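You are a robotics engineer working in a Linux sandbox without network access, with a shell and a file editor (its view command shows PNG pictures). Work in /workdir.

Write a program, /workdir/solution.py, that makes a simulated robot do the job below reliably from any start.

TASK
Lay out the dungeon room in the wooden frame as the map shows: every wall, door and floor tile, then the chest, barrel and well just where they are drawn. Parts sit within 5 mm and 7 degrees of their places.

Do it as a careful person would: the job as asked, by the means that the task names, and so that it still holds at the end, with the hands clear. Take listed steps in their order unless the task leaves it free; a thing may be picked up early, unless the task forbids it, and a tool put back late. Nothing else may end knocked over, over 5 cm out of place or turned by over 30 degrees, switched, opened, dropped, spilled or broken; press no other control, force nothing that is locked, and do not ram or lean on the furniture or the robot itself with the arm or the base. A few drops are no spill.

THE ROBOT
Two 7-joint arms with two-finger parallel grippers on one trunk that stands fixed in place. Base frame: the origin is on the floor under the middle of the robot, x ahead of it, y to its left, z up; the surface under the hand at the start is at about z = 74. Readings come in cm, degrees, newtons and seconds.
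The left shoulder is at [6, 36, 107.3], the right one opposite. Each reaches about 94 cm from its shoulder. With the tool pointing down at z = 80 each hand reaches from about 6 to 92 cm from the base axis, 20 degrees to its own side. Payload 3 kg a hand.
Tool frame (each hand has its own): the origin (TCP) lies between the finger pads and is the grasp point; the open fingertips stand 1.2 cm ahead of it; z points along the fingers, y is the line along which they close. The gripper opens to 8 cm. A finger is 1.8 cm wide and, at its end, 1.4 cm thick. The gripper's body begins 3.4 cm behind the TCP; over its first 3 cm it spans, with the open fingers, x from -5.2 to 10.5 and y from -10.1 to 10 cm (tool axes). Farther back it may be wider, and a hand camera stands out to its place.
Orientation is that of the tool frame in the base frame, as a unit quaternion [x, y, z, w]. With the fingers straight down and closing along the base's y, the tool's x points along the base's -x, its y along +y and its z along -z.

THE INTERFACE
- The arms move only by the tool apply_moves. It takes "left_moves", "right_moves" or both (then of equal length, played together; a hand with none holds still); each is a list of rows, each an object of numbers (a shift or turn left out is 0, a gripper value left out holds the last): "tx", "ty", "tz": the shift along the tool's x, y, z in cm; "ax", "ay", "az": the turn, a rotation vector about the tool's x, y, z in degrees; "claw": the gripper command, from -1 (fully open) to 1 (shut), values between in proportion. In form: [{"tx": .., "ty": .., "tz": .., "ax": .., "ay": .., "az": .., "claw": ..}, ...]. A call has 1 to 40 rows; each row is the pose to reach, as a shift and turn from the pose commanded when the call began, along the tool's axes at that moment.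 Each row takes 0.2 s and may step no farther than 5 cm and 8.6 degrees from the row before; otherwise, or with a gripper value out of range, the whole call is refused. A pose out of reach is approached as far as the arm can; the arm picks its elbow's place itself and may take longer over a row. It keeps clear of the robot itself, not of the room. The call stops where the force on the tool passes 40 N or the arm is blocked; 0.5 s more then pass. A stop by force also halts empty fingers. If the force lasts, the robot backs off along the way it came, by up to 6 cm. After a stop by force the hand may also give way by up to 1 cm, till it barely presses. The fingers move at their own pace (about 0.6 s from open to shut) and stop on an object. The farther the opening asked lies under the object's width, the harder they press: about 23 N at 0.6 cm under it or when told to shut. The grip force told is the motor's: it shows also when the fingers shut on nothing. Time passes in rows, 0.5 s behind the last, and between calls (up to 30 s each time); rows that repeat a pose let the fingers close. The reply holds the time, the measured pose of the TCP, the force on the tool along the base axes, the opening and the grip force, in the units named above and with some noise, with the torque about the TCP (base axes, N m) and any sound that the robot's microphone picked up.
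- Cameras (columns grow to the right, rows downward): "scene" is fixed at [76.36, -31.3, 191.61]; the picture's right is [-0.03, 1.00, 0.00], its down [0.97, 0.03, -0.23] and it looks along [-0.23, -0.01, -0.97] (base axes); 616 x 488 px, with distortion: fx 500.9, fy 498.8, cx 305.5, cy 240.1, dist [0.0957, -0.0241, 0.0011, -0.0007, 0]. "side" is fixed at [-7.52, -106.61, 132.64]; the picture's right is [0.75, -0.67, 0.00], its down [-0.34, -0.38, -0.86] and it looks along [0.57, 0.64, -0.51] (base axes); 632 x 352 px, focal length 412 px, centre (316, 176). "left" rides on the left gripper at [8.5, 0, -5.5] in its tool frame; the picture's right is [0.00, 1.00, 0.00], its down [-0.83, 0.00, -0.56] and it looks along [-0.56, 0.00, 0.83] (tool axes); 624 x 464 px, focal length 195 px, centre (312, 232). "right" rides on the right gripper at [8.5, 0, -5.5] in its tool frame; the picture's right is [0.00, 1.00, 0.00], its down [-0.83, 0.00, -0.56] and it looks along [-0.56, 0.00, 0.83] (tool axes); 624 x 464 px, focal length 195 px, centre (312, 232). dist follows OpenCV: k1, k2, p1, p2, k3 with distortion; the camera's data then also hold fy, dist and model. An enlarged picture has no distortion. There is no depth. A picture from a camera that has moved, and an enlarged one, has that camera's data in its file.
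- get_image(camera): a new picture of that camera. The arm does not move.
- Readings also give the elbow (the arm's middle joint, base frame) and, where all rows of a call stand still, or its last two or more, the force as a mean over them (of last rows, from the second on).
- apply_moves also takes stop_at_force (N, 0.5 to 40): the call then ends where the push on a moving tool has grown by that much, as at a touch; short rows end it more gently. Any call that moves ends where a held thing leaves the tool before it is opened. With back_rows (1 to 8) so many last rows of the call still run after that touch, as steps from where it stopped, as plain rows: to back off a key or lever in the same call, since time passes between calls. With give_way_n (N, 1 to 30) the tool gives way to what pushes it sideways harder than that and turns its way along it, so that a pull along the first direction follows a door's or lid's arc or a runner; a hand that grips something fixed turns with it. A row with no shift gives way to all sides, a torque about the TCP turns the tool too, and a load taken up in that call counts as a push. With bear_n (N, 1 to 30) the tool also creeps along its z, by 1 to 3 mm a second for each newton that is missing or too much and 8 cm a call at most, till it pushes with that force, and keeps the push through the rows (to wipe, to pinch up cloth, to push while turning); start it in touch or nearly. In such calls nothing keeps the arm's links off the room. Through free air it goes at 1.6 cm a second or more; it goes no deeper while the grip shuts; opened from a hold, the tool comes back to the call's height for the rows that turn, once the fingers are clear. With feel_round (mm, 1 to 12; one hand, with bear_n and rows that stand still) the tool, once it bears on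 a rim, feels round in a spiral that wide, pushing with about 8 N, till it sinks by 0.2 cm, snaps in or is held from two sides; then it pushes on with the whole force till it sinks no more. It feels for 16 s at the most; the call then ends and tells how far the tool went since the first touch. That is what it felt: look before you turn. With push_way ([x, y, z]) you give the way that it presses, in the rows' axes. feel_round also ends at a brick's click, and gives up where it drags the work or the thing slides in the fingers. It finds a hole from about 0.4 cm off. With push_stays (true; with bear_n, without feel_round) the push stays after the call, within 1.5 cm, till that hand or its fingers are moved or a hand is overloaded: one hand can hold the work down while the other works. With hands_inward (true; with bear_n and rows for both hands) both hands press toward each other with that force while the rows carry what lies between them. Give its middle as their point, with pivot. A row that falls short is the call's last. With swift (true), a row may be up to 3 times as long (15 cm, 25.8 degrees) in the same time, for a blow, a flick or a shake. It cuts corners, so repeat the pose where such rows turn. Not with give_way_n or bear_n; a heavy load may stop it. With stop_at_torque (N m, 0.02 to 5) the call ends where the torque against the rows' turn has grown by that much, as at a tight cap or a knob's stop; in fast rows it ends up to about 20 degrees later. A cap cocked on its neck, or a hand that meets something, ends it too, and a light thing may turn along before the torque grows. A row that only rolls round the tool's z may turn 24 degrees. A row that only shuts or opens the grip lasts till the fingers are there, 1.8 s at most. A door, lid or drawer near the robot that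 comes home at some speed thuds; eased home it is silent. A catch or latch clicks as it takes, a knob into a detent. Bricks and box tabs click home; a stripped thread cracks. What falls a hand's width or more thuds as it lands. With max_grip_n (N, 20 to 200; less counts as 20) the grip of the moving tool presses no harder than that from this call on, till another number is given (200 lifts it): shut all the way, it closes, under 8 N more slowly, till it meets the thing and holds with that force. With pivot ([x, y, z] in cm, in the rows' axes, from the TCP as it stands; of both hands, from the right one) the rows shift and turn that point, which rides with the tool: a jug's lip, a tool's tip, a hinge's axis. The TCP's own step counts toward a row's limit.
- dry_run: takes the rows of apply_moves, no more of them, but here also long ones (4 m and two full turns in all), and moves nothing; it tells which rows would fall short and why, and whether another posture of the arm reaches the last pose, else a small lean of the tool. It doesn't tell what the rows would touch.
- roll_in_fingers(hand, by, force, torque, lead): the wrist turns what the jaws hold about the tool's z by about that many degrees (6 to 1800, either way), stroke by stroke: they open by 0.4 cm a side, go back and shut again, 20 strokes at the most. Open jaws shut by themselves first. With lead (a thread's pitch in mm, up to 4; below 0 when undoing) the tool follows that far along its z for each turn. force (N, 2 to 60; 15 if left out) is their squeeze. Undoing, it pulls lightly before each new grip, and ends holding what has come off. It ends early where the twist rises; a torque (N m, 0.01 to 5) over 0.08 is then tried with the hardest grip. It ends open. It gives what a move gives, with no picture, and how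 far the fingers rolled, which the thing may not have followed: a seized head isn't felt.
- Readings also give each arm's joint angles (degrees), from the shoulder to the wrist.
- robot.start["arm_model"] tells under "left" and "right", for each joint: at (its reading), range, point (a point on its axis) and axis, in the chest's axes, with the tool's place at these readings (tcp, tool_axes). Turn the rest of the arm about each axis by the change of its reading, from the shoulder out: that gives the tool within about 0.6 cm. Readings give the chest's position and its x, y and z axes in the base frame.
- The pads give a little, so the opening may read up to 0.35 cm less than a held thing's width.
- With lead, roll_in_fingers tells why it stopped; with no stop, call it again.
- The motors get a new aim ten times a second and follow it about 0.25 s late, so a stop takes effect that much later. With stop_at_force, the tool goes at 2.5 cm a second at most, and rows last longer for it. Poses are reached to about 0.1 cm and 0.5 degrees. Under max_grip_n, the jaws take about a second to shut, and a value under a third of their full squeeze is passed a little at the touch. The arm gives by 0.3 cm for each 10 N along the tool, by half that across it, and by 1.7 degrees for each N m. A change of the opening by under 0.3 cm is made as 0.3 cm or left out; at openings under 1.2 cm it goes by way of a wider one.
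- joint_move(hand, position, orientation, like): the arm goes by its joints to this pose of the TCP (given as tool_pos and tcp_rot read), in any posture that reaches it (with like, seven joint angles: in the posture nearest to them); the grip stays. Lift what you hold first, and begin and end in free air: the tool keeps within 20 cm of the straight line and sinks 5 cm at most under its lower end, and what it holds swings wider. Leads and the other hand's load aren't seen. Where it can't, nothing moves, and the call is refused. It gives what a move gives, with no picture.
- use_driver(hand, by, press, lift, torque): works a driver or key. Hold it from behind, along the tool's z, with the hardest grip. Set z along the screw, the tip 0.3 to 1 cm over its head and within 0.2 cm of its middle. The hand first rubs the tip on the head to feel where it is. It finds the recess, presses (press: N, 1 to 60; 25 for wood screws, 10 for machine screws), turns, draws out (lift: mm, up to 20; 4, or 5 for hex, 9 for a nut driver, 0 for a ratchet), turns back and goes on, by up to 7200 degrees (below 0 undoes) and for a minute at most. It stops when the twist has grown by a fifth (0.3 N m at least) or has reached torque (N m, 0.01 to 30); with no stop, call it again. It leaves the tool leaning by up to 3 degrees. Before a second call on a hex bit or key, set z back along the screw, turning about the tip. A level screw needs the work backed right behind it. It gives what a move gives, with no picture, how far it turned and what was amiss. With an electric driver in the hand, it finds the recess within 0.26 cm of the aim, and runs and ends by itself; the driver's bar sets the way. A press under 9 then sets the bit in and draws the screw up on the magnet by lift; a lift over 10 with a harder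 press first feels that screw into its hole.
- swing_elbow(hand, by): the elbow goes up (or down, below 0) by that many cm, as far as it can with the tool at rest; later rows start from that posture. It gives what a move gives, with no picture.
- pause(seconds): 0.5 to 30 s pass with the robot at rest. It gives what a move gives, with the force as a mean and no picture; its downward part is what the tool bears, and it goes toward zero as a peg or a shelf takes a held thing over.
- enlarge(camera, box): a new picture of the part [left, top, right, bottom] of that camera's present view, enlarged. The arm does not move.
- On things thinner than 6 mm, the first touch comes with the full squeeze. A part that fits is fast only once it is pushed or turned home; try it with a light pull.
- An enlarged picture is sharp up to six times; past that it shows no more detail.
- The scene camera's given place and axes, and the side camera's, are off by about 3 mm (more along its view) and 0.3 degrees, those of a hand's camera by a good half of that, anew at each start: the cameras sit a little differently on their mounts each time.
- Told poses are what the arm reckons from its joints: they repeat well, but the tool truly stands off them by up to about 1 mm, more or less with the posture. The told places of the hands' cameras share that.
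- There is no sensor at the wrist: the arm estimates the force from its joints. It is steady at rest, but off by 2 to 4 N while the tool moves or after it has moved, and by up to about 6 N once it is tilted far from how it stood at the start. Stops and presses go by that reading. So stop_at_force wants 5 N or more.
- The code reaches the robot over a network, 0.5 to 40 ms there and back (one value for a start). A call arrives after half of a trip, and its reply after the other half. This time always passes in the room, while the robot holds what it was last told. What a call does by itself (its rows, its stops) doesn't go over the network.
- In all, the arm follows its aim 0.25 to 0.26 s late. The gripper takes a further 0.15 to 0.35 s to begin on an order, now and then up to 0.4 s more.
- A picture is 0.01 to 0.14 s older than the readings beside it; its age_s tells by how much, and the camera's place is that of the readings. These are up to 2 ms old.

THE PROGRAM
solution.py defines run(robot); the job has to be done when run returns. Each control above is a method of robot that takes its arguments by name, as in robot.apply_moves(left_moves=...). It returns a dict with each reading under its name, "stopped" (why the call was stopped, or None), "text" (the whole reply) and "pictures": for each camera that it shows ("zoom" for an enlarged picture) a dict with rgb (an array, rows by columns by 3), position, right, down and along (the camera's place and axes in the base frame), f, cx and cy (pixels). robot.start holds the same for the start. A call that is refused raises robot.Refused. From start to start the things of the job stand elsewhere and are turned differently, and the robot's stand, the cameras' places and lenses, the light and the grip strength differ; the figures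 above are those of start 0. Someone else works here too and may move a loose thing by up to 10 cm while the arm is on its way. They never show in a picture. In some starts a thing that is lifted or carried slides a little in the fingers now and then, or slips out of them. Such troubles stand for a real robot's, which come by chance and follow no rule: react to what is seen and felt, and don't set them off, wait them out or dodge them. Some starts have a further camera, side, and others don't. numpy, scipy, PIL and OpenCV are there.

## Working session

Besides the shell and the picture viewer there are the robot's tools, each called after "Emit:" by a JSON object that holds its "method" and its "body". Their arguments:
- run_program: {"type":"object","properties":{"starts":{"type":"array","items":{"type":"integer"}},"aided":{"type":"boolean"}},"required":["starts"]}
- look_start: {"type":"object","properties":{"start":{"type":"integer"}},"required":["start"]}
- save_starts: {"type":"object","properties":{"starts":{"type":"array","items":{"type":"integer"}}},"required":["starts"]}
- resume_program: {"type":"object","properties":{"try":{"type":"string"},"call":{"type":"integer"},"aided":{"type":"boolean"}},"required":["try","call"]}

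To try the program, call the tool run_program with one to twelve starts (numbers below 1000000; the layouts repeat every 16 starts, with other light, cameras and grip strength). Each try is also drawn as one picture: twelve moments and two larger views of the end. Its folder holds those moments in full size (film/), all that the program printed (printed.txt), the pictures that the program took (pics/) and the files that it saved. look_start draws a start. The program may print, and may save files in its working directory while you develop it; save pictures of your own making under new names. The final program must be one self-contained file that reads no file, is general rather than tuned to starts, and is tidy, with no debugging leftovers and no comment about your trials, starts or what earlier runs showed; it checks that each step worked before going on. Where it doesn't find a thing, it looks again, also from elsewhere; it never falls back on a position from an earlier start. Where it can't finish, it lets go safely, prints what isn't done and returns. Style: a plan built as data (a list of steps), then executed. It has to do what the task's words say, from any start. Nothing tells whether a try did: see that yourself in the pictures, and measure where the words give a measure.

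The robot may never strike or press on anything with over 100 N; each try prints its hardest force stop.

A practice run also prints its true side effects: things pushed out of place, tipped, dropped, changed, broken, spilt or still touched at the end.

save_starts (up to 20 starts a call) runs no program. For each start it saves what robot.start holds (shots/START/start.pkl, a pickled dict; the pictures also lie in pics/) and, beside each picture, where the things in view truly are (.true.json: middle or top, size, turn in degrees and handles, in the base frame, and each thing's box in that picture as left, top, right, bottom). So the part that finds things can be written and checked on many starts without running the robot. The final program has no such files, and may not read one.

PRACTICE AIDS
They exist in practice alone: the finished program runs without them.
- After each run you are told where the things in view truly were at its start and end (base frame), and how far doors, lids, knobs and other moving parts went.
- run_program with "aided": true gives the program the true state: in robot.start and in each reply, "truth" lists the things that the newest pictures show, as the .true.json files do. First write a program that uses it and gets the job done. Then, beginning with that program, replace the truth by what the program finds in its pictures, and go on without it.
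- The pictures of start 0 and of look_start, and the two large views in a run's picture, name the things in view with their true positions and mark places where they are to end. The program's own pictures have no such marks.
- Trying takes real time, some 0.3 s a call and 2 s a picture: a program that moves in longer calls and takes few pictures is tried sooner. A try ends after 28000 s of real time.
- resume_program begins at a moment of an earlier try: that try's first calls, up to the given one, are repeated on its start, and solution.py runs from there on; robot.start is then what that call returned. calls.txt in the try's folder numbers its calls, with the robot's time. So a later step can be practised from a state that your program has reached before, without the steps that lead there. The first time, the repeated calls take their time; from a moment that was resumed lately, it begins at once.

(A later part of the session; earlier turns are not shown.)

```bash
cd /workdir && ls runs | tail -20 && wc -l src/*.py && cat runs/023_start42/log.txt | head -200
```

```text
016_start5
016_start7
016_start8
016_start9
017_start15
018_start15
019_start15
020_start15
021_start15
022_start15
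023_start16
023_start18
023_start22
023_start28
023_start29
023_start30
023_start35
023_start39
023_start42
023_start47
   157 src/a_base.py
   299 src/b_models.py
   128 src/c_arm.py
   162 src/d_view.py
   161 src/e_frame.py
   197 src/f_sight.py
    81 src/g_paint.py
    89 src/g_skin.py
   146 src/g_stereo.py
   221 src/h_scene.py
   245 src/i_moves.py
   134 src/j_plan.py
   353 src/k_work.py
   149 src/l_job.py
  2522 total
[26 p7] STEP #0 finding the pieces j [-24. -16.  38.] off [ 0.12 -0.01 -0.03]
[84 p22] recognise 50s 19 corner(55.1,-16.5,-107) None(38.6,-55.7,-107) door(48.8,-57.5,-131) wall(58.1,-63.7,-146) wall(36.4,-10.3,-166) corner(59.1,-73.4,-133) wall(59.2,-6.1,113) flagstone(30.7,-31.6,17) flagstone(45.3,-5.8,-8) door(42.4,6.2,175) corner(64.0,-83.9,77) grate(39.9,-23.8,-8) wall(74.9,-7.8,176) wall(67.6,-54.1,-81) flagstone(45.5,-70.7,50) wall(64.7,-21.0,-15) well(88.0,-64.3,-1) chest(38.7,-16.7,57) barrel(48.6,-78.9,2)
[108 p23] recognise 79s 19 corner(55.1,-16.5,-107) door corner(38.6,-55.7,-107) door(48.8,-57.5,-131) wall(58.1,-63.7,-146) wall(36.4,-10.3,-166) corner(59.1,-73.4,-133) wall(59.2,-6.1,113) flagstone(30.7,-31.6,17) flagstone(45.3,-5.8,-8) door(42.4,6.2,175) corner(64.0,-83.9,77) grate(39.9,-23.8,-8) wall(74.9,-7.8,176) wall(67.6,-54.1,-81) flagstone(45.5,-70.7,50) wall(64.7,-21.0,-15) well(88.0,-64.3,-1) chest(38.7,-16.7,57) barrel(48.6,-78.9,2)
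[108 p23] STEP #1 the flagstone at (2.5, 2.5) j [-19.  -6. -13.] off [ 0.03  0.02 -0.04]
[108 p23]  MOVE flagstone (45.3,-5.8,74.1 y-8 t0) hand [ 0. -0. 82.] -> (63.8,-34.5,75.0 y-0 t0) [ 0. -0. 90.] w5.08 c0.0 s0,0 way0.6 
[136 p24]   fit 0.99 moved [ 0.03  0.   -0.04]
[142 p24]   grip 0 -> 4.98 26.7 [-0.6, 0.6, -1.3]
[142 p25]   fit 0.91 moved [ 0.08 -0.04  0.13]
[148 p26]   skin 0.78 in hand axes [-0.   -0.   -0.   -0.    0.05 -0.  ] at [ 3.03  3.03  1.89  0.19 -0.1   0.32]
[156 p27]   skin 0.83 in hand axes [-0.   -0.    0.    0.   -0.28 -0.  ] at [ 2.61  2.61 -0.    0.36 -0.02 -0.19]
[156 p27]   seat True [ 0.08  0.08 -0.    0.36 -0.02 -0.19] [0.9, 0.2, 1.7]
[165 p27]   grip 5.88 -> 5.87 0.2 [0.2, 0.6, -1.3]
[166 p28]   skin 0.74 in hand axes [-0.06  0.04  0.    0.    0.    0.18] at [ 2.57  2.67 -0.    0.   -0.   -0.37]
[166 p28] STEP #2 the grate at (2.5, -2.5) j [-15.  28.  16.] off [ 0.05 -0.03 -0.05]
[166 p28]  MOVE grate (39.9,-23.8,74.1 y-8 t0) hand [ 0. -0. 82.] -> (63.8,-39.5,75.0 y-0 t0) [ 0. -0. 90.] w5.08 c0.0 s0,0 way0.6 
[170 p29]   fit 0.97 moved [ 0.05 -0.05 -0.46]
[177 p29]   grip 0 -> 4.98 27.5 [0.8, 0.5, -0.5]
[177 p30]   fit 0.98 moved [ 0.08 -0.03  0.48]
[181 p31]   skin 0.93 in hand axes [ 0.   -0.   -0.   -0.   -0.15 -0.  ] at [ 2.94 -3.03  1.96  0.05  0.16 -0.24]
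[193 p31]   STOP stopped in row 17 (right hand): the force on the tool changed by as much as was asked; the commanded pose now  [ 63.85 -39.54  76.44] [1.0, 1.0, 1.5] 4.98
[193 p32]   skin 0.95 in hand axes [ 0.   -0.   -0.    0.    0.02  0.  ] at [ 2.58 -2.59  0.02  0.05  0.13  0.24]
[193 p32]   seat True [ 0.05 -0.06  0.02  0.05  0.13  0.24] [1.0, 1.0, 1.5]
[197 p32]   grip 5.88 -> 5.87 0.0 [1.0, 1.4, 0.7]
[199 p33]   skin 0.91 in hand axes [-0.01 -0.   -0.    0.   -0.    0.04] at [ 2.58 -2.58 -0.    0.    0.    0.2 ]
[199 p33] STEP #3 the flagstone at (-2.5, 2.5) j [-23.  28.  19.] off [ 0.05 -0.03 -0.03]
[199 p33]  MOVE flagstone (45.5,-70.7,74.1 y50 t0) hand [ -0.  -0. -40.] -> (58.7,-34.5,75.0 y90 t0) [-0. -0. -0.] w5.08 c0.0 s0,0 way0.6 
[205 p34]   fit 0.95 moved [-0.09  0.13 -0.08]
[211 p34]   grip 0 -> 4.98 27.0 [0.1, 0.5, 0.2]
[211 p35]   fit 0.91 moved [-0.05 -0.05 -0.02]
[218 p36]   skin 0.36 in hand axes [ 0.   -0.    0.12  0.   33.24 -0.  ] at [-3.74  3.01  2.12 26.45 25.85 87.31]
[226 p36]   STOP stopped in row 20 (right hand): the force on the tool changed by as much as was asked; the commanded pose now  [ 58.64 -34.35  76.88] [1.4, 0.3, -0.7] 4.99
[226 p37]   skin 0.54 in hand axes [-0.   -0.    0.18  0.    2.55  0.  ] at [-2.44  2.64  0.22  1.76  1.94 90.14]
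[226 p37]   seat False [ 0.11 -0.09  0.22  2.36  0.11  0.16] [1.4, 0.3, -0.7]
[230 p38]   skin 0.50 in hand axes [-0.   -0.   -0.05  0.   -0.91  0.  ] at [-2.99  2.85  2.06 -0.71 -0.58 90.08]
[236 p39]   skin 0.53 in hand axes [-0.   -0.    0.06  0.    1.38  0.  ] at [-2.62  2.67  0.03  0.84  0.81 90.01]
[236 p39]   seat True [ 0.14  0.09  0.03  1.05 -0.02  0.01] [-0.2, 2.1, 4.3]
[239 p39]   grip 5.88 -> 5.9 0.2 [0.4, 2.1, -0.8]
[241 p40]   skin 0.56 in hand axes [-0.3  -0.03  0.09 -0.    0.    0.22] at [-2.32  2.66  0.09  0.1  -0.1  89.83]
[241 p40] STEP #4 the flagstone at (-2.5, -2.5) j [ 69.  41. -56.] off [ 0.14  0.02 -0.03]
[241 p40]  MOVE flagstone (30.7,-31.6,74.1 y17 t0) hand [-2.  7. 17.] -> (58.7,-41.7,75.0 y-0 t0) [ 0.  7. -0.] w5.08 c2.0 s0,0 way0.6 
[247 p41]   fit 0.98 moved [ 0.02 -0.02  0.  ]
[254 p41]   grip 0 -> 4.98 27.0 [0.0, 2.6, -0.1]
[254 p42]   fit 0.94 moved [-0.05  0.03  0.49]
[261 p43]   skin 0.89 in hand axes [-0.   -0.    0.01 -0.    0.31 -0.  ] at [-3.04 -5.24  1.93  0.1   0.49 -0.05]
[266 p44]   skin 0.93 in hand axes [-0.   -0.   -0.    0.   -0.35 -0.  ] at [-2.54 -4.73 -0.03 -0.02 -0.14 -0.04]
[266 p44]   seat True [-0.01 -0.   -0.03 -0.02 -0.14 -0.04] [-1.1, 0.9, 2.0]
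[270 p44]   grip 5.88 -> 5.87 0.1 [-0.9, 0.4, -0.2]
[272 p45]   skin 0.88 in hand axes [-0.04  0.   -0.   -0.    0.    0.06] at [-2.5  -4.73 -0.01 -0.01 -0.   -0.1 ]
[272 p45] STEP #5 pushing the flagstone at (-2.5, -2.5) home j [ 17.  26. -23.] off [ 0.02 -0.01 -0.04]
[284 p47]   skin 0.92 in hand axes [ 0.03 -0.03 -0.    0.   -0.   -0.43] at [-2.5  -2.56 -0.01  0.   -0.    0.43]
[284 p47] STEP #6 keeping the chest in reach j [-2. 26. -5.] off [ 0.06 -0.04 -0.03]
[284 p47] STEP #7 keeping the barrel in reach j [-2. 26. -5.] off [ 0.06 -0.04 -0.03]
[284 p47] STEP #8 keeping the well in reach j [-2. 26. -5.] off [ 0.06 -0.04 -0.03]
[284 p47]   DRAG well 53 (array([  37.99,  -50.03, -156.01]), array([-6.93, -4.  ,  0.  ]), np.float64(0.16221105759458965), [])
[324 p48]   fit 0.94 moved [-0.04 -0.04  2.48]
[341 p48] TROUBLE the well was dragged, as it could not be taken where it lay [ 81.13 -68.21  75.1 ]
[341 p48] STEP #9 recovering j [-37.  59.  -4.] off [0.15 0.07 0.08]
[371 p60]   through [('door corner', np.float64(0.413))]
[371 p60]   colour well 0.99 (81.1,-68.3,74.1 y4 t0)
[371 p60]  REVISE 6s at [ 81.1 -68.2  75.1] [49, 53, 57] ['well(81.1,-68.2,74.1 y1 t0)->(81.1,-68.3,74.1 y4 t0)'] lost []
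[371 p60] STEP #10 keeping the well in reach j [-32.  40.   9.] off [ 0.03 -0.07 -0.05]
[371 p60] STEP #11 the wall at (7.6, -2.5) j [-32.  40.   9.] off [ 0.03 -0.07 -0.05]
[371 p60]  MOVE wall (67.6,-54.1,74.1 y-81 t0) hand [ -0.  -0. -81.] -> (68.9,-39.6,75.0 y-90 t0) [ -0.   0. -90.] w1.06 c0.0 s0,0 way0.0 
[387 p61]   fit 1.00 moved [-0.14  0.02 -1.38]
[391 p61]   grip 0 -> 1.09 26.8 [-0.7, 0.8, -0.1]
[391 p62]   fit 0.99 moved [ 0.   -0.03 -0.15]
[394 p63]   skin 0.92 in hand axes [-0.   -0.    0.    0.    0.01  0.  ] at [  9.69  -4.5    2.     3.92  -4.19 -89.9 ]
[401 p64]   skin 0.93 in hand axes [-0.   -0.   -0.01 -0.   -0.03  0.  ] at [  7.56  -2.58   0.03   0.23   0.3  -90.  ]
[401 p64]   seat True [ 0.05 -0.03  0.03 -0.05  0.34  0.  ] [-1.0, 0.7, 0.2]
[404 p64]   grip 1.86 -> 1.89 0.0 [-0.8, 1.7, 0.4]
[405 p65]   skin 0.87 in hand axes [-0.09 -0.05 -0.   -0.   -0.    0.24] at [  7.5   -2.67  -0.    -0.    -0.   -90.24]
[405 p65] STEP #12 the wall at (7.6, 2.5) j [ 20.  39. -25.] off [0.05 0.04 0.  ]
[405 p65]  MOVE wall (64.7,-21.0,74.1 y-15 t0) hand [  0.   0. 165.] -> (68.9,-34.5,75.0 y-90 t0) [ 0. -0. 90.] w1.06 c0.0 s0,0 way0.0 
[415 p66]   fit 0.99 moved [ 0.11  0.03 -0.16]
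[419 p66]   grip 0 -> 1.07 26.2 [-0.2, 1.4, 0.3]
[419 p67]   fit 0.99 moved [ 0.01 -0.02 -0.06]
[423 p68]   skin 0.79 in hand axes [ 0.   -0.   -0.01  0.    0.01 -0.  ] at [  9.58   4.48   2.06   4.08  -3.89 -89.59]
[431 p69]   skin 0.60 in hand axes [ 0.   -0.   -0.04  0.    0.38  0.  ] at [  7.58   2.56   0.01  -0.48  -0.2  -90.27]
[431 p69]   seat True [-0.03 -0.01  0.01 -0.18 -0.43 -0.27] [-1.5, -0.3, 0.7]
[433 p69]   grip 1.86 -> 1.87 0.1 [-0.3, -0.3, -2.0]
[435 p70]   skin 0.64 in hand axes [-0.06 -0.01 -0.    0.    0.    0.15] at [  7.58   2.63   0.    -0.    -0.   -90.42]
[435 p70] STEP #13 the door at (2.5, -7.6) j [-6. 36.  9.] off [ 0.05 -0.01 -0.03]
[435 p70]  MOVE door (48.8,-57.5,74.1 y-131 t0) hand [ 0. -0. 49.] -> (63.8,-44.6,75.0 y180 t0) [-0. -0. -0.] w1.06 c0.0 s0,0 way0.0 
[439 p71]   fit 1.00 moved [0.08 0.05 0.5 ]
[439 p71] TROUBLE something by the door has moved [ 38.45 -54.86  75.12]
[439 p71] STEP #14 recovering j [-23.  17.  -4.] off [ 0.03 -0.03 -0.02]
[466 p83]   through [('door corner', np.float64(0.652))]
[466 p83]  REVISE 6s at [ 38.4 -54.9  75.1] [72, 76, 80] ['door corner(38.6,-55.7,74.1 y-107 t0)->(42.5,-51.7,74.1 y-106 t0)'] lost []
[466 p83] STEP #15 the door at (2.5, -7.6) j [-50. -12.  24.] off [ 0.07  0.03 -0.02]
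[466 p83]  MOVE door (48.8,-57.6,74.1 y-130 t0) hand [ 0. -0. 50.] -> (63.8,-44.6,75.0 y180 t0) [-0. -0. -0.] w1.06 c0.0 s0,0 way0.0 
[481 p84]   fit 1.00 moved [-0.   -0.   -0.19]
[485 p84]   grip 0 -> 1.07 27.1 [0.0, 0.8, -1.5]
[485 p85]   fit 0.99 moved [-0.02 -0.07 -0.33]
[488 p86]   skin 0.72 in hand axes [ 0.   -0.    0.02 -0.    0.42  0.  ] at [   4.48   -9.55    1.88   -0.79   -8.16 -179.67]
[495 p87]   skin 0.75 in hand axes [-0.1  -0.    0.07 -0.    0.37 -0.  ] at [   2.62   -7.58   -0.12   -0.75   -0.19 -179.88]
[495 p87]   seat True [-0.09 -0.01 -0.12  0.12 -0.48  0.12] [0.2, 1.3, 0.4]
[498 p87]   grip 1.86 -> 1.87 0.0 [-0.3, 0.5, -0.4]
[499 p88]   skin 0.70 in hand axes [ 0.01 -0.02 -0.    0.   -0.   -0.15] at [   2.6    -7.6    -0.     -0.     -0.   -179.72]
[499 p88] STEP #16 the wall at (-2.5, -7.6) j [-30.  29.  19.] off [ 0.03  0.01 -0.02]
[499 p88]  MOVE wall (58.1,-63.7,74.1 y-146 t0) hand [ 0. -0. 34.] -> (58.7,-44.6,75.0 y180 t0) [-0. -0. -0.] w1.06 c0.0 s0,0 way0.0 
[502 p89]   fit 0.99 moved [ 0.04  0.09 -0.05]
[506 p89]   grip 0 -> 1.09 27.0 [-1.0, -0.2, -0.5]
[506 p90]   fit 0.99 moved [ 0.   -0.07 -0.39]
[510 p91]   skin 0.82 in hand axes [ 0.  -0.   0.  -0.   0.2  0. ] at [  -4.5    -9.58    2.03    0.04   -7.9  -179.76]
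[516 p92]   skin 0.83 in hand axes [ 0.   -0.   -0.   -0.   -0.11  0.  ] at [ -2.5   -7.67   0.03  -0.14   0.21 179.9 ]
[516 p92]   seat True [-0.03  0.08  0.03  0.13  0.09 -0.1 ] [0.9, 0.6, 1.2]
[519 p92]   grip 1.86 -> 1.87 0.1 [0.2, 0.6, -0.4]
[520 p93]   skin 0.83 in hand axes [-0.05  0.02  0.    0.    0.   -0.23] at [  -2.46   -7.65   -0.      0.     -0.   -179.88]
[520 p93] STEP #17 the wall at (2.5, 7.6) j [-34.  24.  21.] off [ 0.02  0.02 -0.03]
[520 p93]  MOVE wall (59.2,-6.1,74.1 y113 t0) hand [  0.   0. 113.] -> (63.8,-29.4,75.0 y-0 t0) [-0. -0. -0.] w1.06 c0.0 s0,0 way0.0 
[527 p94]   fit 1.00 moved [-0.01 -0.04  1.07]
[531 p94]   grip 0 -> 1.09 26.5 [-0.4, 0.5, 0.0]
[531 p95]   fit 0.99 moved [-0.03  0.01 -0.03]
[536 p96]   skin 0.79 in hand axes [-0.   -0.    0.02  0.    0.03 -0.  ] at [ 4.43  9.6   1.9   5.1  -0.13 -0.16]
[543 p97]   skin 0.84 in hand axes [-0.   -0.   -0.    0.   -0.04  0.  ] at [ 2.63  7.6  -0.01 -0.04  0.01  0.23]
[543 p97]   seat True [ 0.1   0.01 -0.01 -0.04  0.01  0.23] [-0.3, 0.6, -1.3]
[545 p97]   grip 1.86 -> 1.89 0.1 [-0.3, 0.7, -1.0]
[546 p98]   skin 0.83 in hand axes [-0.03  0.02  0.   -0.   -0.    0.22] at [ 2.66  7.62 -0.   -0.    0.    0.01]
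[546 p98] STEP #18 the wall at (-2.5, 7.6) j [14. 28. -5.] off [ 0.02  0.02 -0.  ]
[546 p98]  MOVE wall (74.9,-7.8,74.1 y176 t0) hand [  0.   0. 176.] -> (58.7,-29.4,75.0 y-0 t0) [-0. -0. -0.] w1.06 c0.0 s0,0 way0.0 
[554 p99]   fit 0.99 moved [-0.14  0.01 -1.32]
[558 p99]   grip 0 -> 1.09 27.5 [-0.2, 0.7, -1.5]
[558 p100]   fit 0.99 moved [-0.   -0.07  0.23]
[564 p101]   skin 0.69 in hand axes [-0.12 -0.    0.14  0.    0.64 -0.  ] at [-4.64  9.67  1.89  5.05  0.53  0.02]
[571 p102]   skin 0.75 in hand axes [-0.   -0.   -0.02 -0.    0.04 -0.  ] at [-2.59  7.6  -0.09 -0.04  0.26 -0.1 ]
[571 p102]   seat True [-0.06  0.01 -0.09 -0.04  0.26 -0.1 ] [0.4, 0.2, -2.5]
[574 p102]   grip 1.86 -> 1.89 0.1 [0.4, 0.2, -1.9]
[575 p103]   skin 0.71 in hand axes [ 0.09  0.03  0.    0.   -0.    0.35] at [-2.69  7.64 -0.    0.   -0.   -0.45]
[575 p103] STEP #19 the wall at (-7.6, -2.5) j [17. 22. -7.] off [ 0.01  0.02 -0.04]
[575 p103]  MOVE wall (36.4,-10.3,74.1 y-166 t0) hand [ -0.   0. 194.] -> (53.7,-39.5,75.0 y90 t0) [ 0. -0. 90.] w1.06 c0.0 s0,0 way0.0 
[582 p104]   fit 0.99 moved [-0.04 -0.03 -1.67]
[586 p104]   grip 0 -> 1.07 27.3 [-1.1, -0.3, -1.0]
[586 p105]   fit 0.98 moved [-0.03 -0.05 -0.05]
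[592 p106]   skin 0.75 in hand axes [ 0.   -0.    0.01 -0.   -0.25  0.  ] at [-9.73 -4.66  2.03  3.81  3.61 89.89]
[599 p107]   skin 0.79 in hand axes [ 0.   -0.   -0.01  0.    0.04 -0.  ] at [-7.55 -2.54 -0.01  0.2  -0.28 89.92]
[599 p107]   seat True [-0.01 -0.04 -0.01 -0.05 -0.31 -0.08] [0.2, 1.1, 0.7]
[601 p107]   grip 1.86 -> 1.87 0.1 [0.1, 1.1, -0.6]
[602 p108]   skin 0.81 in hand axes [ 0.04  0.02 -0.   -0.   -0.   -0.54] at [-7.57 -2.56 -0.   -0.   -0.   90.46]
[602 p108] STEP #20 the door at (-7.6, 2.5) j [-14.  13.   9.] off [ 0.09 -0.04 -0.04]
[602 p108]  MOVE door (42.4,6.2,74.1 y175 t0) hand [  0.   0. 175.] -> (53.7,-34.5,75.0 y90 t0) [ 0. -0. 90.] w1.06 c0.0 s0,0 way0.0 
[608 p109]   fit 0.98 moved [-0.02 -0.14 -0.18]
[612 p109]   grip 0 -> 1.07 27.1 [0.0, 0.3, -0.2]
[612 p110]   fit 0.99 moved [-0.05  0.02  0.36]
[618 p111]   skin 0.72 in hand axes [ 0.   -0.    0.01 -0.    0.01 -0.  ] at [-9.53  4.55  1.9   3.89  3.72 90.29]
[624 p112]   skin 0.57 in hand axes [ 0.   -0.    0.    0.    0.07 -0.  ] at [-7.66  2.54 -0.03 -0.06  0.19 89.73]
[624 p112]   seat True [ 0.01  0.07 -0.03  0.08  0.16 -0.27] [-1.2, 0.6, 1.7]
[627 p112]   grip 1.86 -> 1.86 0.1 [-1.2, 1.2, -0.4]
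[628 p113]   skin 0.54 in hand axes [-0.01  0.01 -0.   -0.    0.   -0.08] at [-7.68  2.55 -0.    0.    0.   89.81]
[628 p113] STEP #21 the corner at (7.6, -7.6) j [ 5. 12. -3.] off [ 0.07 -0.03 -0.  ]
[628 p113]  MOVE corner (59.1,-73.4,74.1 y-133 t0) hand [ 0. -0. 47.] -> (68.9,-44.6,75.0 y180 t0) [-0. -0. -0.] w1.06 c0.0 s0,0 way0.0 
[633 p114]   fit 0.99 moved [0.11 0.09 0.29]
[637 p114]   grip 0 -> 1.07 27.1 [0.2, 0.1, -0.1]
[637 p115]   fit 0.98 moved [-0.   -0.03 -0.6 ]
[641 p116]   skin 0.79 in hand axes [ 0.   -0.    0.   -0.    0.23 -0.  ] at [   9.6    -9.54    1.85   -0.51    0.08 -179.7 ]
[648 p117]   skin 0.61 in hand axes [ 0.   -0.    0.01 -0.   -0.11 -0.  ] at [  7.68  -7.6   -0.02  -0.33   0.25 179.77]
[648 p117]   seat True [-0.09  0.01 -0.02  0.16  0.21 -0.22] [0.3, -0.3, -0.4]
[652 p117]   grip 1.86 -> 1.87 0.0 [0.2, 0.1, 0.0]
[653 p118]   skin 0.57 in hand axes [ 0.01 -0.01 -0.    0.    0.   -0.27] at [   7.65   -7.61   -0.     -0.     -0.   -179.96]
[653 p118] STEP #22 the door corner at (7.6, 7.6) j [ 12.  36. -23.] off [-0.01  0.02 -0.02]
[653 p118]  MOVE door corner (42.5,-51.7,74.1 y-106 t0) hand [ 0. -0. 74.] -> (68.9,-29.4,75.0 y-90 t0) [ 0. -0. 90.] w1.06 c0.0 s0,0 way0.0 
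[658 p119]   fit 0.99 moved [0.13 0.02 0.58]
[662 p119]   grip 0 -> 1.07 27.0 [0.7, 0.9, -0.3]
[662 p120]   fit 0.99 moved [-0.    0.01 -0.34]
[671 p121]   skin 0.80 in hand axes [-0.   -0.    0.01 -0.   -0.01 -0.  ] at [  9.61   9.56   2.06   0.1    0.5  -89.62]
[678 p122]   skin 0.57 in hand axes [-0.   -0.   -0.    0.   -0.11  0.  ] at [  7.64   7.64  -0.02   0.1   -0.08 -90.09]
[678 p122]   seat True [-0.05  0.05 -0.02  0.11  0.02 -0.09] [-0.8, 0.1, 2.6]
[681 p122]   grip 1.86 -> 1.87 0.1 [-0.9, 1.6, -0.4]
[682 p123]   skin 0.55 in hand axes [-0.05  0.    0.   -0.    0.   -0.5 ] at [  7.63   7.68  -0.     0.    -0.   -89.59]
[682 p123] STEP #23 the corner at (-7.6, -7.6) j [11. 36. -5.] off [ 0.05 -0.05 -0.02]
[682 p123]  MOVE corner (55.1,-16.5,74.1 y-107 t0) hand [ 0. -0. 73.] -> (53.7,-44.6,75.0 y90 t0) [ -0.   0. -90.] w1.06 c0.0 s0,0 way0.0 
[686 p124]   fit 1.00 moved [0.04 0.09 0.14]
[690 p124]   grip 0 -> 1.09 27.4 [0.6, 0.0, -0.2]
[690 p125]   fit 0.98 moved [ 0.06  0.04 -0.43]
[697 p126]   skin 0.72 in hand axes [-0.   -0.    0.01 -0.    0.01  0.  ] at [-9.72 -9.46  2.01  0.    0.03 90.06]
[704 p127]   skin 0.57 in hand axes [-0.   -0.    0.02  0.   -0.28  0.  ] at [-7.56 -7.63 -0.03 -0.27  0.28 90.03]
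[704 p127]   seat True [-0.04 -0.03 -0.03  0.01  0.35  0.03] [-0.4, 1.1, 0.0]
[707 p127]   grip 1.86 -> 1.89 0.1 [-0.9, 0.2, -1.9]
[708 p128]   skin 0.58 in hand axes [ 0.   -0.02  0.    0.    0.    0.52] at [-7.58 -7.65 -0.   -0.   -0.   89.51]
[708 p128] STEP #24 the corner at (-7.6, 7.6) j [ 27.  17. -34.] off [ 0.07  0.05 -0.06]
[708 p128]  MOVE corner (64.0,-83.9,74.1 y77 t0) hand [ 0. -0. 77.] -> (53.7,-29.4,75.0 y-0 t0) [-0. -0. -0.] w1.06 c0.0 s0,0 way0.0 
[716 p129]   fit 0.99 moved [-0.12 -0.07 -1.2 ]
[720 p129]   grip 0 -> 1.09 27.1 [-0.9, 0.3, -1.0]
[720 p130]   fit 0.97 moved [ 0.   -0.02  0.25]
[728 p131]   skin 0.81 in hand axes [-0.04  0.    0.04 -0.    0.25  0.  ] at [-9.69  9.66  1.99 -0.11  0.17  0.18]
[734 p132]   skin 0.76 in hand axes [ 0.01  0.   -0.05 -0.   -0.63 -0.  ] at [-7.51  7.6   0.03 -0.11 -0.42  0.15]
[734 p132]   seat True [ 0.08  0.01  0.03 -0.11 -0.42  0.15] [-0.6, -0.1, -1.6]
[737 p132]   grip 1.86 -> 1.89 0.0 [-0.2, 0.4, -0.3]
[738 p133]   skin 0.72 in hand axes [-0.02 -0.03 -0.   -0.   -0.    0.45] at [-7.51  7.58 -0.   -0.    0.   -0.3 ]
[738 p133] STEP #25 the chest at (2.6, 2.6) j [19. 16. -8.] off [ 0.03  0.01 -0.02]
[738 p133]  MOVE chest (38.7,-16.7,74.1 y57 t0) hand [ -0.  -0. -33.] -> (63.9,-34.4,75.9 y88 t0) [-0. -0. -2.] w2.96 c0.0 s0,0 way0.6 
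[742 p134]   fit 0.82 moved [-0.01  0.19 -0.54]
[747 p134]   grip 0 -> 2.91 26.7 [-1.5, -0.4, -1.1]
[747 p135]   fit 1.00 moved [ 0.02 -0.07 -0.09]
[753 p136]   colour in hand 0.98
[757 p136]   grip 3.76 -> 3.71 0.1 [-0.4, 1.1, -0.2]
[759 p137]   colour fit 0.96 [ 0.03  0.05  0.    0.    0.   -0.07]
[759 p137] STEP #26 the barrel at (-2.6, 2.6) j [ 4. 27. -2.] off [ 0.02  0.02 -0.  ]
[759 p137]  MOVE barrel (48.6,-78.9,74.1 y2 t0) hand [ 0.  0. 92.] -> (58.7,-34.4,75.9 y-0 t0) [ 0. -0. 90.] w2.14 c0.0 s0,0 way0.6 
[764 p138]   fit 1.00 moved [-0.06 -0.02  0.72]
[769 p138]   grip 0 -> 1.98 27.1 [-0.8, -0.2, -0.5]
```

```bash
cd /workdir && tail -n +200 runs/023_start42/log.txt; cat dev/sheet.py; ls runs/023_start42 runs/023_start42/pics | head -40
```

```text
[769 p138]   grip 0 -> 1.98 27.1 [-0.8, -0.2, -0.5]
[769 p139]   fit 1.00 moved [ 0.06 -0.13 16.29]
[776 p140]   colour in hand 0.89
[778 p140]   STOP stopped in row 9 (right hand): the force on the tool changed by as much as was asked; the commanded pose now l [ 58.79 -34.23  78.6 ] [-0.9, -0.5, 1.2] 1.98
[780 p140]   grip 2.94 -> 2.99 0.0 [-0.5, -0.5, -0.3]
[781 p141]   colour fit 0.88 [-0.18  0.46  0.    0.    0.   19.99]
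[781 p141] TROUBLE the barrel does not stand where it was left [ 58.46 -33.97  77.28]
[781 p141] STEP #27 recovering j [-9. 21. 10.] off [ 0.07 -0.06 -0.03]
[810 p153]   through []
[810 p153]   colour barrel 0.85 (58.5,-34.2,76.0 y-2 t0)
[810 p153]  REVISE 7s at [ 58.5 -34.   77.3] [142, 146, 150] ['barrel(58.5,-34.0,75.9 y20 t0)->(58.5,-34.2,76.0 y-2 t0)'] lost []
[810 p153] STEP #28 the well at (-2.6, -2.6) j [ 6. 11. -2.] off [ 0.09  0.05 -0.  ]
[810 p153]  MOVE well (81.1,-68.3,74.1 y4 t0) hand [  4. -15.  14.] -> (67.8,-68.9,74.1 y0 t0) [  3. -15.  10.] w3.20 c0.0 s0,0 way0.0 ASIDE
[826 p154]   fit 1.00 moved [-0.13 -0.03  2.22]
[832 p154]   grip 0 -> 3.14 27.0 [-0.7, 0.2, -1.3]
[840 p154]   grip 4.0 -> 4.03 0.2 [1.2, 0.4, 0.0]
[841 p155]   fit 1.00 moved [ 0.03 -0.02  6.05]
[841 p155] STEP #29 the well at (-2.6, -2.6) j [-44.  42.  16.] off [ 0.04 -0.01 -0.05]
[841 p155]  MOVE well (67.8,-68.9,74.1 y6 t0) hand [ -0.  -0. -84.] -> (58.7,-39.6,75.9 y-0 t0) [ -0.   0. -90.] w3.20 c0.0 s0,0 way0.6 
[846 p156]   fit 1.00 moved [ 0.15  0.1  -0.3 ]
[852 p156]   grip 0 -> 3.14 27.0 [0.4, 0.4, 0.4]
[852 p157]   fit 1.00 moved [  0.02   0.2  -16.02]
[857 p158]   colour in hand 0.95
[861 p158]   grip 4.0 -> 4.03 0.0 [-0.8, 0.8, -0.1]
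[862 p159]   colour fit 0.96 [ 0.14 -0.1   0.    0.    0.    0.65]
[862 p159] STEP #30 the last check j [ 2. 21. -6.] off [ 0.07  0.05 -0.01]
[891 p171]   through []
[891 p171]   colour chest 0.99 (63.9,-34.4,75.9 y86 t0)
[891 p171]   colour barrel 0.84 (58.5,-34.2,76.0 y48 t0)
[891 p171]   colour well 1.02 (58.8,-39.8,75.9 y-0 t0)
[891 p171]   colour chest 0.99 (63.9,-34.4,75.9 y86 t0)
[891 p171]   colour barrel 0.84 (58.5,-34.2,76.0 y48 t0)
[891 p171]   colour barrel 0.84 (58.5,-34.2,76.0 y18 t0)
[891 p171]  REVISE 27s at [ 61.3 -37.   75. ] [160, 164, 168] ['chest(63.8,-34.4,75.9 y87 t0)->(63.9,-34.4,75.9 y86 t0)', 'barrel(58.5,-34.2,76.0 y-2 t0)->(58.5,-34.2,76.0 y18 t0)', 'well(58.8,-39.7,75.9 y1 t0)->(58.8,-39.8,75.9 y-0 t0)'] lost []
[924 p171] real time 1761
from data import *
d,view=run_log(glob.glob('runs/'+sys.argv[1]+'*')[0])
ims=[drawn(view(int(n)),[],1.2) for n in sys.argv[2:]]
lib.save('dev/o.png',lib.sheet(ims,3,0.8 if len(ims)>6 else 1))
runs/023_start42:
calls.txt
film
film.png
log.pkl
log.txt
pics
printed.txt
solution.py

runs/023_start42/pics:
000_left.json
000_left.png
000_right.json
000_right.png
000_scene.json
000_scene.png
000_side.json
000_side.png
003_zoom.json
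003_zoom.png
006_zoom.json
006_zoom.png
008_zoom.json
008_zoom.png
011_zoom.json
011_zoom.png
013_zoom.json
013_zoom.png
017_zoom.json
017_zoom.png
020_zoom.json
020_zoom.png
021_zoom.json
021_zoom.png
024_zoom.json
024_zoom.png
027_zoom.json
027_zoom.png
031_zoom.json
```

```bash
cd /workdir && cat src/k_work.py
```

```text
# ---------------------------------------------------------------------------- looking and handling

def orient(arm, eye):
    """Find and measure the frame and the map. Returns the scene and what the map shows."""
    def look_from(pose, points=None):
        if stopped := arm.move(pose):
            raise Stuck(stopped)
        arm.square_elbow()
        return eye.look(points)

    for x, y in ((48, -36), (50, -22), (48, -50), (56, -36)):
        views = [look_from(hand_pose((x, y, TABLE_ABOUT + 28)))]
        frame = find_frame(views[0])
        if frame is not None:
            break
    else:
        raise Stuck("the frame was not found")
    rim = carried(frame, corners(grown(FRAME.blocks[0], 0.8)))
    for yaw, x, lean in ((-90, 0, 0), (0, -4, -28), (0, 0, 0), (90, 0, 0), (180, 0, 0)):
        views.append(look_from(frame @ hand_pose((x, 0, 14), yaw, lean), rim))
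    for x, y, z in ((-5, 6, 29), (-9, 0, 27), (-7, 14, 27), (-7, -8, 30)):
        views.append(look_from(frame @ hand_pose((x, y, z), 0, 40)))
        frame, eye.correction, misfit = calibrate(views, frame)
        board = find_board(views[-1])
        if board is not None and misfit < 0.6:
            view = eye.look(carried(board, PLAN_CORNERS * 1.15))
            board = find_board(view)
            if board is not None and (drawing := read_map(view, board)):
                return Scene(frame, board), drawing
    raise Stuck("the map could not be read")


@dataclass
class Hold:
    """A piece in the fingers."""
    piece: Body
    grasp: Grasp
    hand: np.ndarray        # the hand's pose in the piece's axes, as last seen
    skin: Skin = None


class Worker:
    """Looks at pieces and handles them, and keeps the scene up to date."""

    # Where the hand looks over the mat from: radius and bearing from the shoulder, turn and lean.
    LOOKOUTS = ([(34, bearing, 0, 0) for bearing in (-56, -28, 0, 28, 56)]
                + [(52, bearing, 0, 0) for bearing in (48, 18, -18, -48)]
                + [(64, -36, 0, 0), (64, 32, 0, 0)]
                + [(74, bearing, 180, -18) for bearing in (35, 17, -20, -38)])

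    def __init__(self, arm, eye, scene):
        self.arm, self.eye, self.scene = arm, eye, scene
        self.planner = Planner(scene, arm)
        self.hold = None

    def lost(self, piece, what):
        """Note that the piece has to be looked for. Returns the trouble to raise."""
        self.scene.lose(piece)
        return Trouble(f"the {piece.kind} {what}", piece.middle)

    # ---- moving

    def feel(self):
        """Keep the held piece with the hand, and notice when it is gone."""
        if hold := self.hold:
            hold.piece.pose = self.arm.pose @ inverse(hold.hand)
            if self.arm.opening < hold.grasp.width - 0.65 or self.arm.dropped:
                self.hold = None
                raise self.lost(hold.piece, "slipped out of the fingers")

    def press(self, *goals, **options):
        """Move where a stop is no trouble. Returns why it stopped early, or None."""
        stopped = self.arm.move(*goals, **options)
        self.feel()
        return stopped

    def move(self, *goals, **options):
        if stopped := self.press(*goals, **options):
            raise Trouble(stopped, self.arm.pose[:3, 3])

    def go(self, goal, opening=None):
        if self.arm.wound and not self.hold:
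            self.travel(self.arm.home, opening)
            self.arm.unwind()
        self.travel(goal, opening)

    def travel(self, goal, opening):
        load = self.hold and self.hold.piece
        poses = self.planner.route(goal, max(self.arm.opening, opening or 0), load)
        if poses is None:
            raise Trouble("there is no free way for the hand")
        self.move(*poses, opening=opening, step=2.8 if load else 4.5)
        self.arm.square_elbow()
        self.feel()

    def rise(self):
        """Go straight up till the fingers are over the walls."""
        clear = self.scene.table + FRAME_FLOOR + WALL_TOP + TIP + 0.8
        if self.arm.pose[2, 3] < clear:
            self.move(at_height(self.arm.pose, clear), step=1.5)

    # ---- looking

    def look_from(self, poses, points=None):
        """A view from the first of these poses that the hand can get to, or None."""
        for pose in poses:
            if self.planner.is_free(pose, 2.5) and self.planner.route(pose, WIDE_OPEN):
                self.go(pose, WIDE_OPEN)
                return self.eye.look(points)
        return None

    def close_up(self, piece, margin=1.0):
        return self.eye.look(carried(piece.pose, corners(grown(piece.form.bounds, margin))))

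    def look_over_mat(self, shift):
        arm, table = self.arm, self.scene.table
        views = [self.look_from(hand_pose(arm.around(radius - back, bearing + shift, table + z),
                                          bearing + shift + turn, lean)
                                for back, z in ((0, 26), (4, 30)))
                 for radius, bearing, turn, lean in self.LOOKOUTS]
        return [view for view in views if view]

    def look_at_faces(self, piece, side):
        """A view in which a face of the piece's wall shows, or None."""
        return self.look_from(piece.pose @ upright(yaw=side * yaw) @ hand_pose((x, 0, 13), 0, lean)
                              for x, lean in ((-1, 0), (2, -15), (-6, 20), (7, -35))
                              for yaw in (90, 60, -90, -120))

    def inspect(self, place):
        """Measure the heights around a place from three sides, and revise the scene by them."""
        arm, relief = self.arm, Relief(self.scene.table)
        bearing = arm.bearing(place)
        radius = np.clip(length((place - arm.shoulder)[:2]), 34, 70)
        turns = sorted((-90, 20, 130), reverse=bool(arm.roll(arm.pose) > 0))
        for turn in turns:
            first = self.look_from(hand_pose(arm.around(radius - back, bearing, relief.table + 16 + up),
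                                             bearing + turn)
                                   for back, up in ((0, 0), (3, 1), (6, 2), (10, 4), (15, 6)))
            if first:
                middle, views = arm.pose, [first]
                for x, y in ((-1.0, 1.75), (-1.0, -1.75), (2.0, 0.0)):
                    self.move(middle @ shifted(x, y))
                    views.append(self.eye.look())
                relief.add(views)
        if relief.views:
            self.scene.revise(relief, place)

    def confirm(self, piece, view):
        """See that the piece, and those by it, stand as they are thought to."""
        scene, before = self.scene, piece.pose
        if scene.fit(piece, [view], (0.5, 0.25, 0.15)) < 0.55:
            piece.pose = before
            if not piece.inspected:
                raise self.lost(piece, "is not where it was seen")
        elif not piece.inspected and (spot := scene.surprise(view, piece.place)) is not None:
            piece.inspected = True
            raise Trouble(f"something by the {piece.kind} has moved", spot)

    def look_at_held(self):
        view = self.close_up(self.hold.piece)
        self.feel()
        return view

    def shifted_too_far(self):
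        self.press(self.arm.pose)
        return Trouble(f"the {self.hold.piece.kind} has shifted too far in the fingers")

    def watch(self):
        """See how the held tile lies in the fingers now."""
        hold, view = self.hold, self.look_at_held()
        pose, likeness = hold.skin.find(view, hold.piece, *Skin.IN_FINGERS)
        if likeness < Skin.ALIKE:
            raise self.shifted_too_far()
        hold.piece.pose, hold.hand = pose, inverse(pose) @ view.hand

    def find_again(self, piece, skin):
        """See where a piece that was let go lies now."""
        pose, likeness = skin.find(self.close_up(piece), piece, *Skin.LET_GO)
        if likeness < Skin.ALIKE:
            raise self.lost(piece, "is not where it was left")
        piece.pose = pose

    # ---- handling

    def take(self, piece, grasp):
        arm, scene = self.arm, self.scene
        self.go(self.planner.backed_off(piece.pose @ grasp.before), grasp.opening)
        if scene.on_mat(piece):
            self.confirm(piece, self.eye.look())
        piece.inspected, hand = False, piece.pose @ grasp.before
        above = self.planner.backed_off(hand)
        if not (stopped := arm.move(above, above, hand, stop_at_force=10)):
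            arm.grip(0)
        if stopped or not -0.45 < arm.opening - grasp.width < 0.35:
            arm.grip(grasp.opening)
            arm.move(above, step=1.5)
            raise self.lost(piece, "was not between the fingers")
        scene.loose.remove(piece)
        self.hold = Hold(piece, grasp, grasp.pose)
        if not grasp.square:
            self.feel()

    def memorise(self):
        """Measure the piece that was just gripped on the mat, and note how it looks."""
        hold = self.hold
        view = self.close_up(hold.piece)
        if self.scene.fit(hold.piece, [view], (0.4, 0.2, 0.1)) < 0.55:
            self.let_go()
            raise self.lost(hold.piece, "is not gripped as planned")
        hold.hand, hold.skin = inverse(hold.piece.pose) @ view.hand, Skin(view, hold.piece)

    def let_go(self):
        hold, self.hold = self.hold, None
        self.scene.loose.append(hold.piece)
        self.arm.grip(min(hold.grasp.width + 0.8, WIDE_OPEN))
        self.rise()

    def seat(self, way, bias):
        """Bring the held piece down a way into the frame. Returns whether it sits at the end."""
        hold = self.hold
        self.watch()
        if not self.planner.allows(hold, way):
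            raise Trouble(f"the {hold.piece.kind} has turned too far in the fingers")
        far, near, low, last = (shifted(*bias * way.outward) @ pose for pose in way.hands(hold.hand))
        self.press(far, far, near, near, low, low, last, raised(last, -0.08), step=0.3, stop_at_force=9)
        self.watch()
        return hold.piece.is_at(way.poses[-1], 0.3, 0.22, 4.0)

    def put_tile(self, way):
        """Set the held tile into the frame, let it go and see that it stays."""
        hold, piece = self.hold, self.hold.piece
        self.memorise()
        self.go(way.hands(hold.hand)[0])
        for bias in (0.03, 0.13, -0.07, 0.2):
            if self.seat(way, bias):
                break
            far = way.hands(hold.hand)[0]
            self.move(*[at_height(self.arm.pose, far[2, 3])] * 2, far, step=0.5)
        else:
            raise Trouble(f"the {piece.kind} does not go down", piece.place)
        self.let_go()
        piece.pose = upright(*piece.place[:2], way.level, yaw_of(piece.pose))
        self.find_again(piece, hold.skin)

    def put_prop(self, way):
        """Stand the held prop in the room, let it go and see where it stays."""
        hold, prop = self.hold, self.hold.piece
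        self.memorise()
        above, *_, last = way.hands(hold.hand)
        self.go(above)
        colours = self.scene.colours(prop, [self.look_at_held()])
        if colours.overlap(prop.pose, colours.views) < Colours.ALIKE <= colours.fitted(prop.pose)[0]:
            raise self.shifted_too_far()
        self.press(above, above, raised(last, -0.08), step=0.3, stop_at_force=9)
        self.let_go()
        prop.pose = way.poses[-1]
        overlap, prop.pose = self.scene.colours(prop, [self.close_up(prop, 2.0)]).fitted(prop.pose)
        if overlap < Colours.ALIKE or not prop.is_at(way.poses[-1], *IN_PLACE):
            raise self.lost(prop, "does not stand where it was left")

    def put_down(self, way):
        """Lower the held piece onto the mat, let it go and see how it stands."""
        piece, (above, last) = self.hold.piece, way.hands(self.hold.hand)
        self.go(above)
        self.press(raised(last, -0.3), step=0.25, stop_at_force=8)
        self.let_go()
        piece.pose = way.poses[-1]
        if tilt_of(piece.pose) > 1:
            raise self.lost(piece, "is let go on its edge or side")
        self.confirm(piece, self.close_up(piece, 2.5))

    def carry_out(self, move):
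        try:
            self.take(move.piece, move.grasp)
            put_in = self.put_prop if move.piece.kind in PROPS else self.put_tile
            (put_in if move.way.precise else self.put_down)(move.way)
        except Trouble:
            self.planner.setbacks[move.piece, move.grasp.approach] += 1
            raise

    def set_aside(self, piece):
        """Carry the piece to a free spot, else drag it; or first move what is in the way of that."""
        blocked = []
        while blocked.count(piece) < 2:
            move = piece not in blocked and self.planner.move_aside(piece) or self.planner.drag(piece)
            if not move:
                break
            if not move.blockers:
                return self.drag(move) if isinstance(move, Drag) else self.carry_out(move)
            blocked.append(piece)
            piece = move.blockers[0]
        raise self.lost(piece, "cannot be taken where it lies")

    def drag(self, drag):
        piece, before = drag.piece, drag.piece.middle
        self.go(self.planner.backed_off(drag.hand), 0)
        if self.scene.on_mat(piece):
            self.confirm(piece, self.eye.look())
        hand = shifted(*piece.middle - before) @ drag.hand
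        above = self.planner.backed_off(hand)
        self.move(above, above, raised(hand, 0.6), stop_at_force=10)
        self.press(raised(hand, -0.6), step=0.1, stop_at_force=6)
        hand = raised(self.arm.pose, -0.12)
        self.press(hand, hand, shifted(*drag.shift) @ hand, step=0.4, stop_at_force=20)
        piece.pose = shifted(*(self.arm.pose - hand)[:2, 3]) @ piece.pose
        self.move(raised(self.arm.pose, 0.6), self.planner.backed_off(self.arm.pose), step=1.0)
        raise self.lost(piece, "was dragged, as it could not be taken where it lay")

    def lay_down(self):
        """Put the held piece on a free spot of the mat, as near to upright as the hand allows."""
        piece = self.hold.piece
        for landing in landings(piece):
            ways = sorted(self.planner.ways_aside(piece, landing),
                          key=lambda way: way.cost + length(turn_of(inverse(piece.pose) @ way.poses[0])) / 90)
            for way in ways:
                if hand_tilt(way.hands(self.hold.hand)[0]) < 62 and self.planner.allows(self.hold, way):
                    return self.put_down(way)
        self.put_down_here()
        raise self.lost(piece, "found no room on the mat")

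    def put_down_here(self):
        """Lower the held piece till it meets something, and let it go."""
        self.press(raised(self.arm.pose, self.scene.table - self.hold.piece.bottom),
                   step=0.25, stop_at_force=6)
        self.let_go()

    def push(self, tile, goal):
        """Slide a floor tile with the fingertips, along the side on which it is farthest off."""
        miss = goal[:3, 3] - tile.place
        direction = max((side * goal[:3, axis] for axis in (0, 1) for side in (-1, 1)), key=miss.dot)
        tips = tile.place - direction * (HALF + 0.9) + (0.25 + TIP) * UP
        shift = direction * (direction @ miss)
        for turn in (0, 180):
            yaw = np.degrees(np.arctan2(direction[1], direction[0])) + turn
            start, end = hand_pose(tips - 0.6 * direction, yaw), hand_pose(tips + shift, yaw)
            blockers = self.scene.blockers(hands([start], 1.5), -0.1)
            if blockers is not None and self.arm.leeway(start) > 0:
                break
        else:
            raise self.lost(tile, "cannot be pushed where it lies")
        if blockers:
            return self.set_aside(blockers[0])
        self.go(raised(start, 3.0), 1.5)
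        skin = Skin(self.close_up(tile), tile)
        self.move(start, stop_at_force=10)
        self.press(end, step=0.25, stop_at_force=10)
        back = shifted(*-0.4 * direction) @ self.arm.pose
        self.move(back, back, raised(back, 3.0), step=1.0)
        tile.pose = shifted(*tile.place + shift - goal[:3, 3]) @ goal @ upright(
            yaw=90 * round(yaw_of(inverse(goal) @ tile.pose) / 90))
        self.find_again(tile, skin)
```

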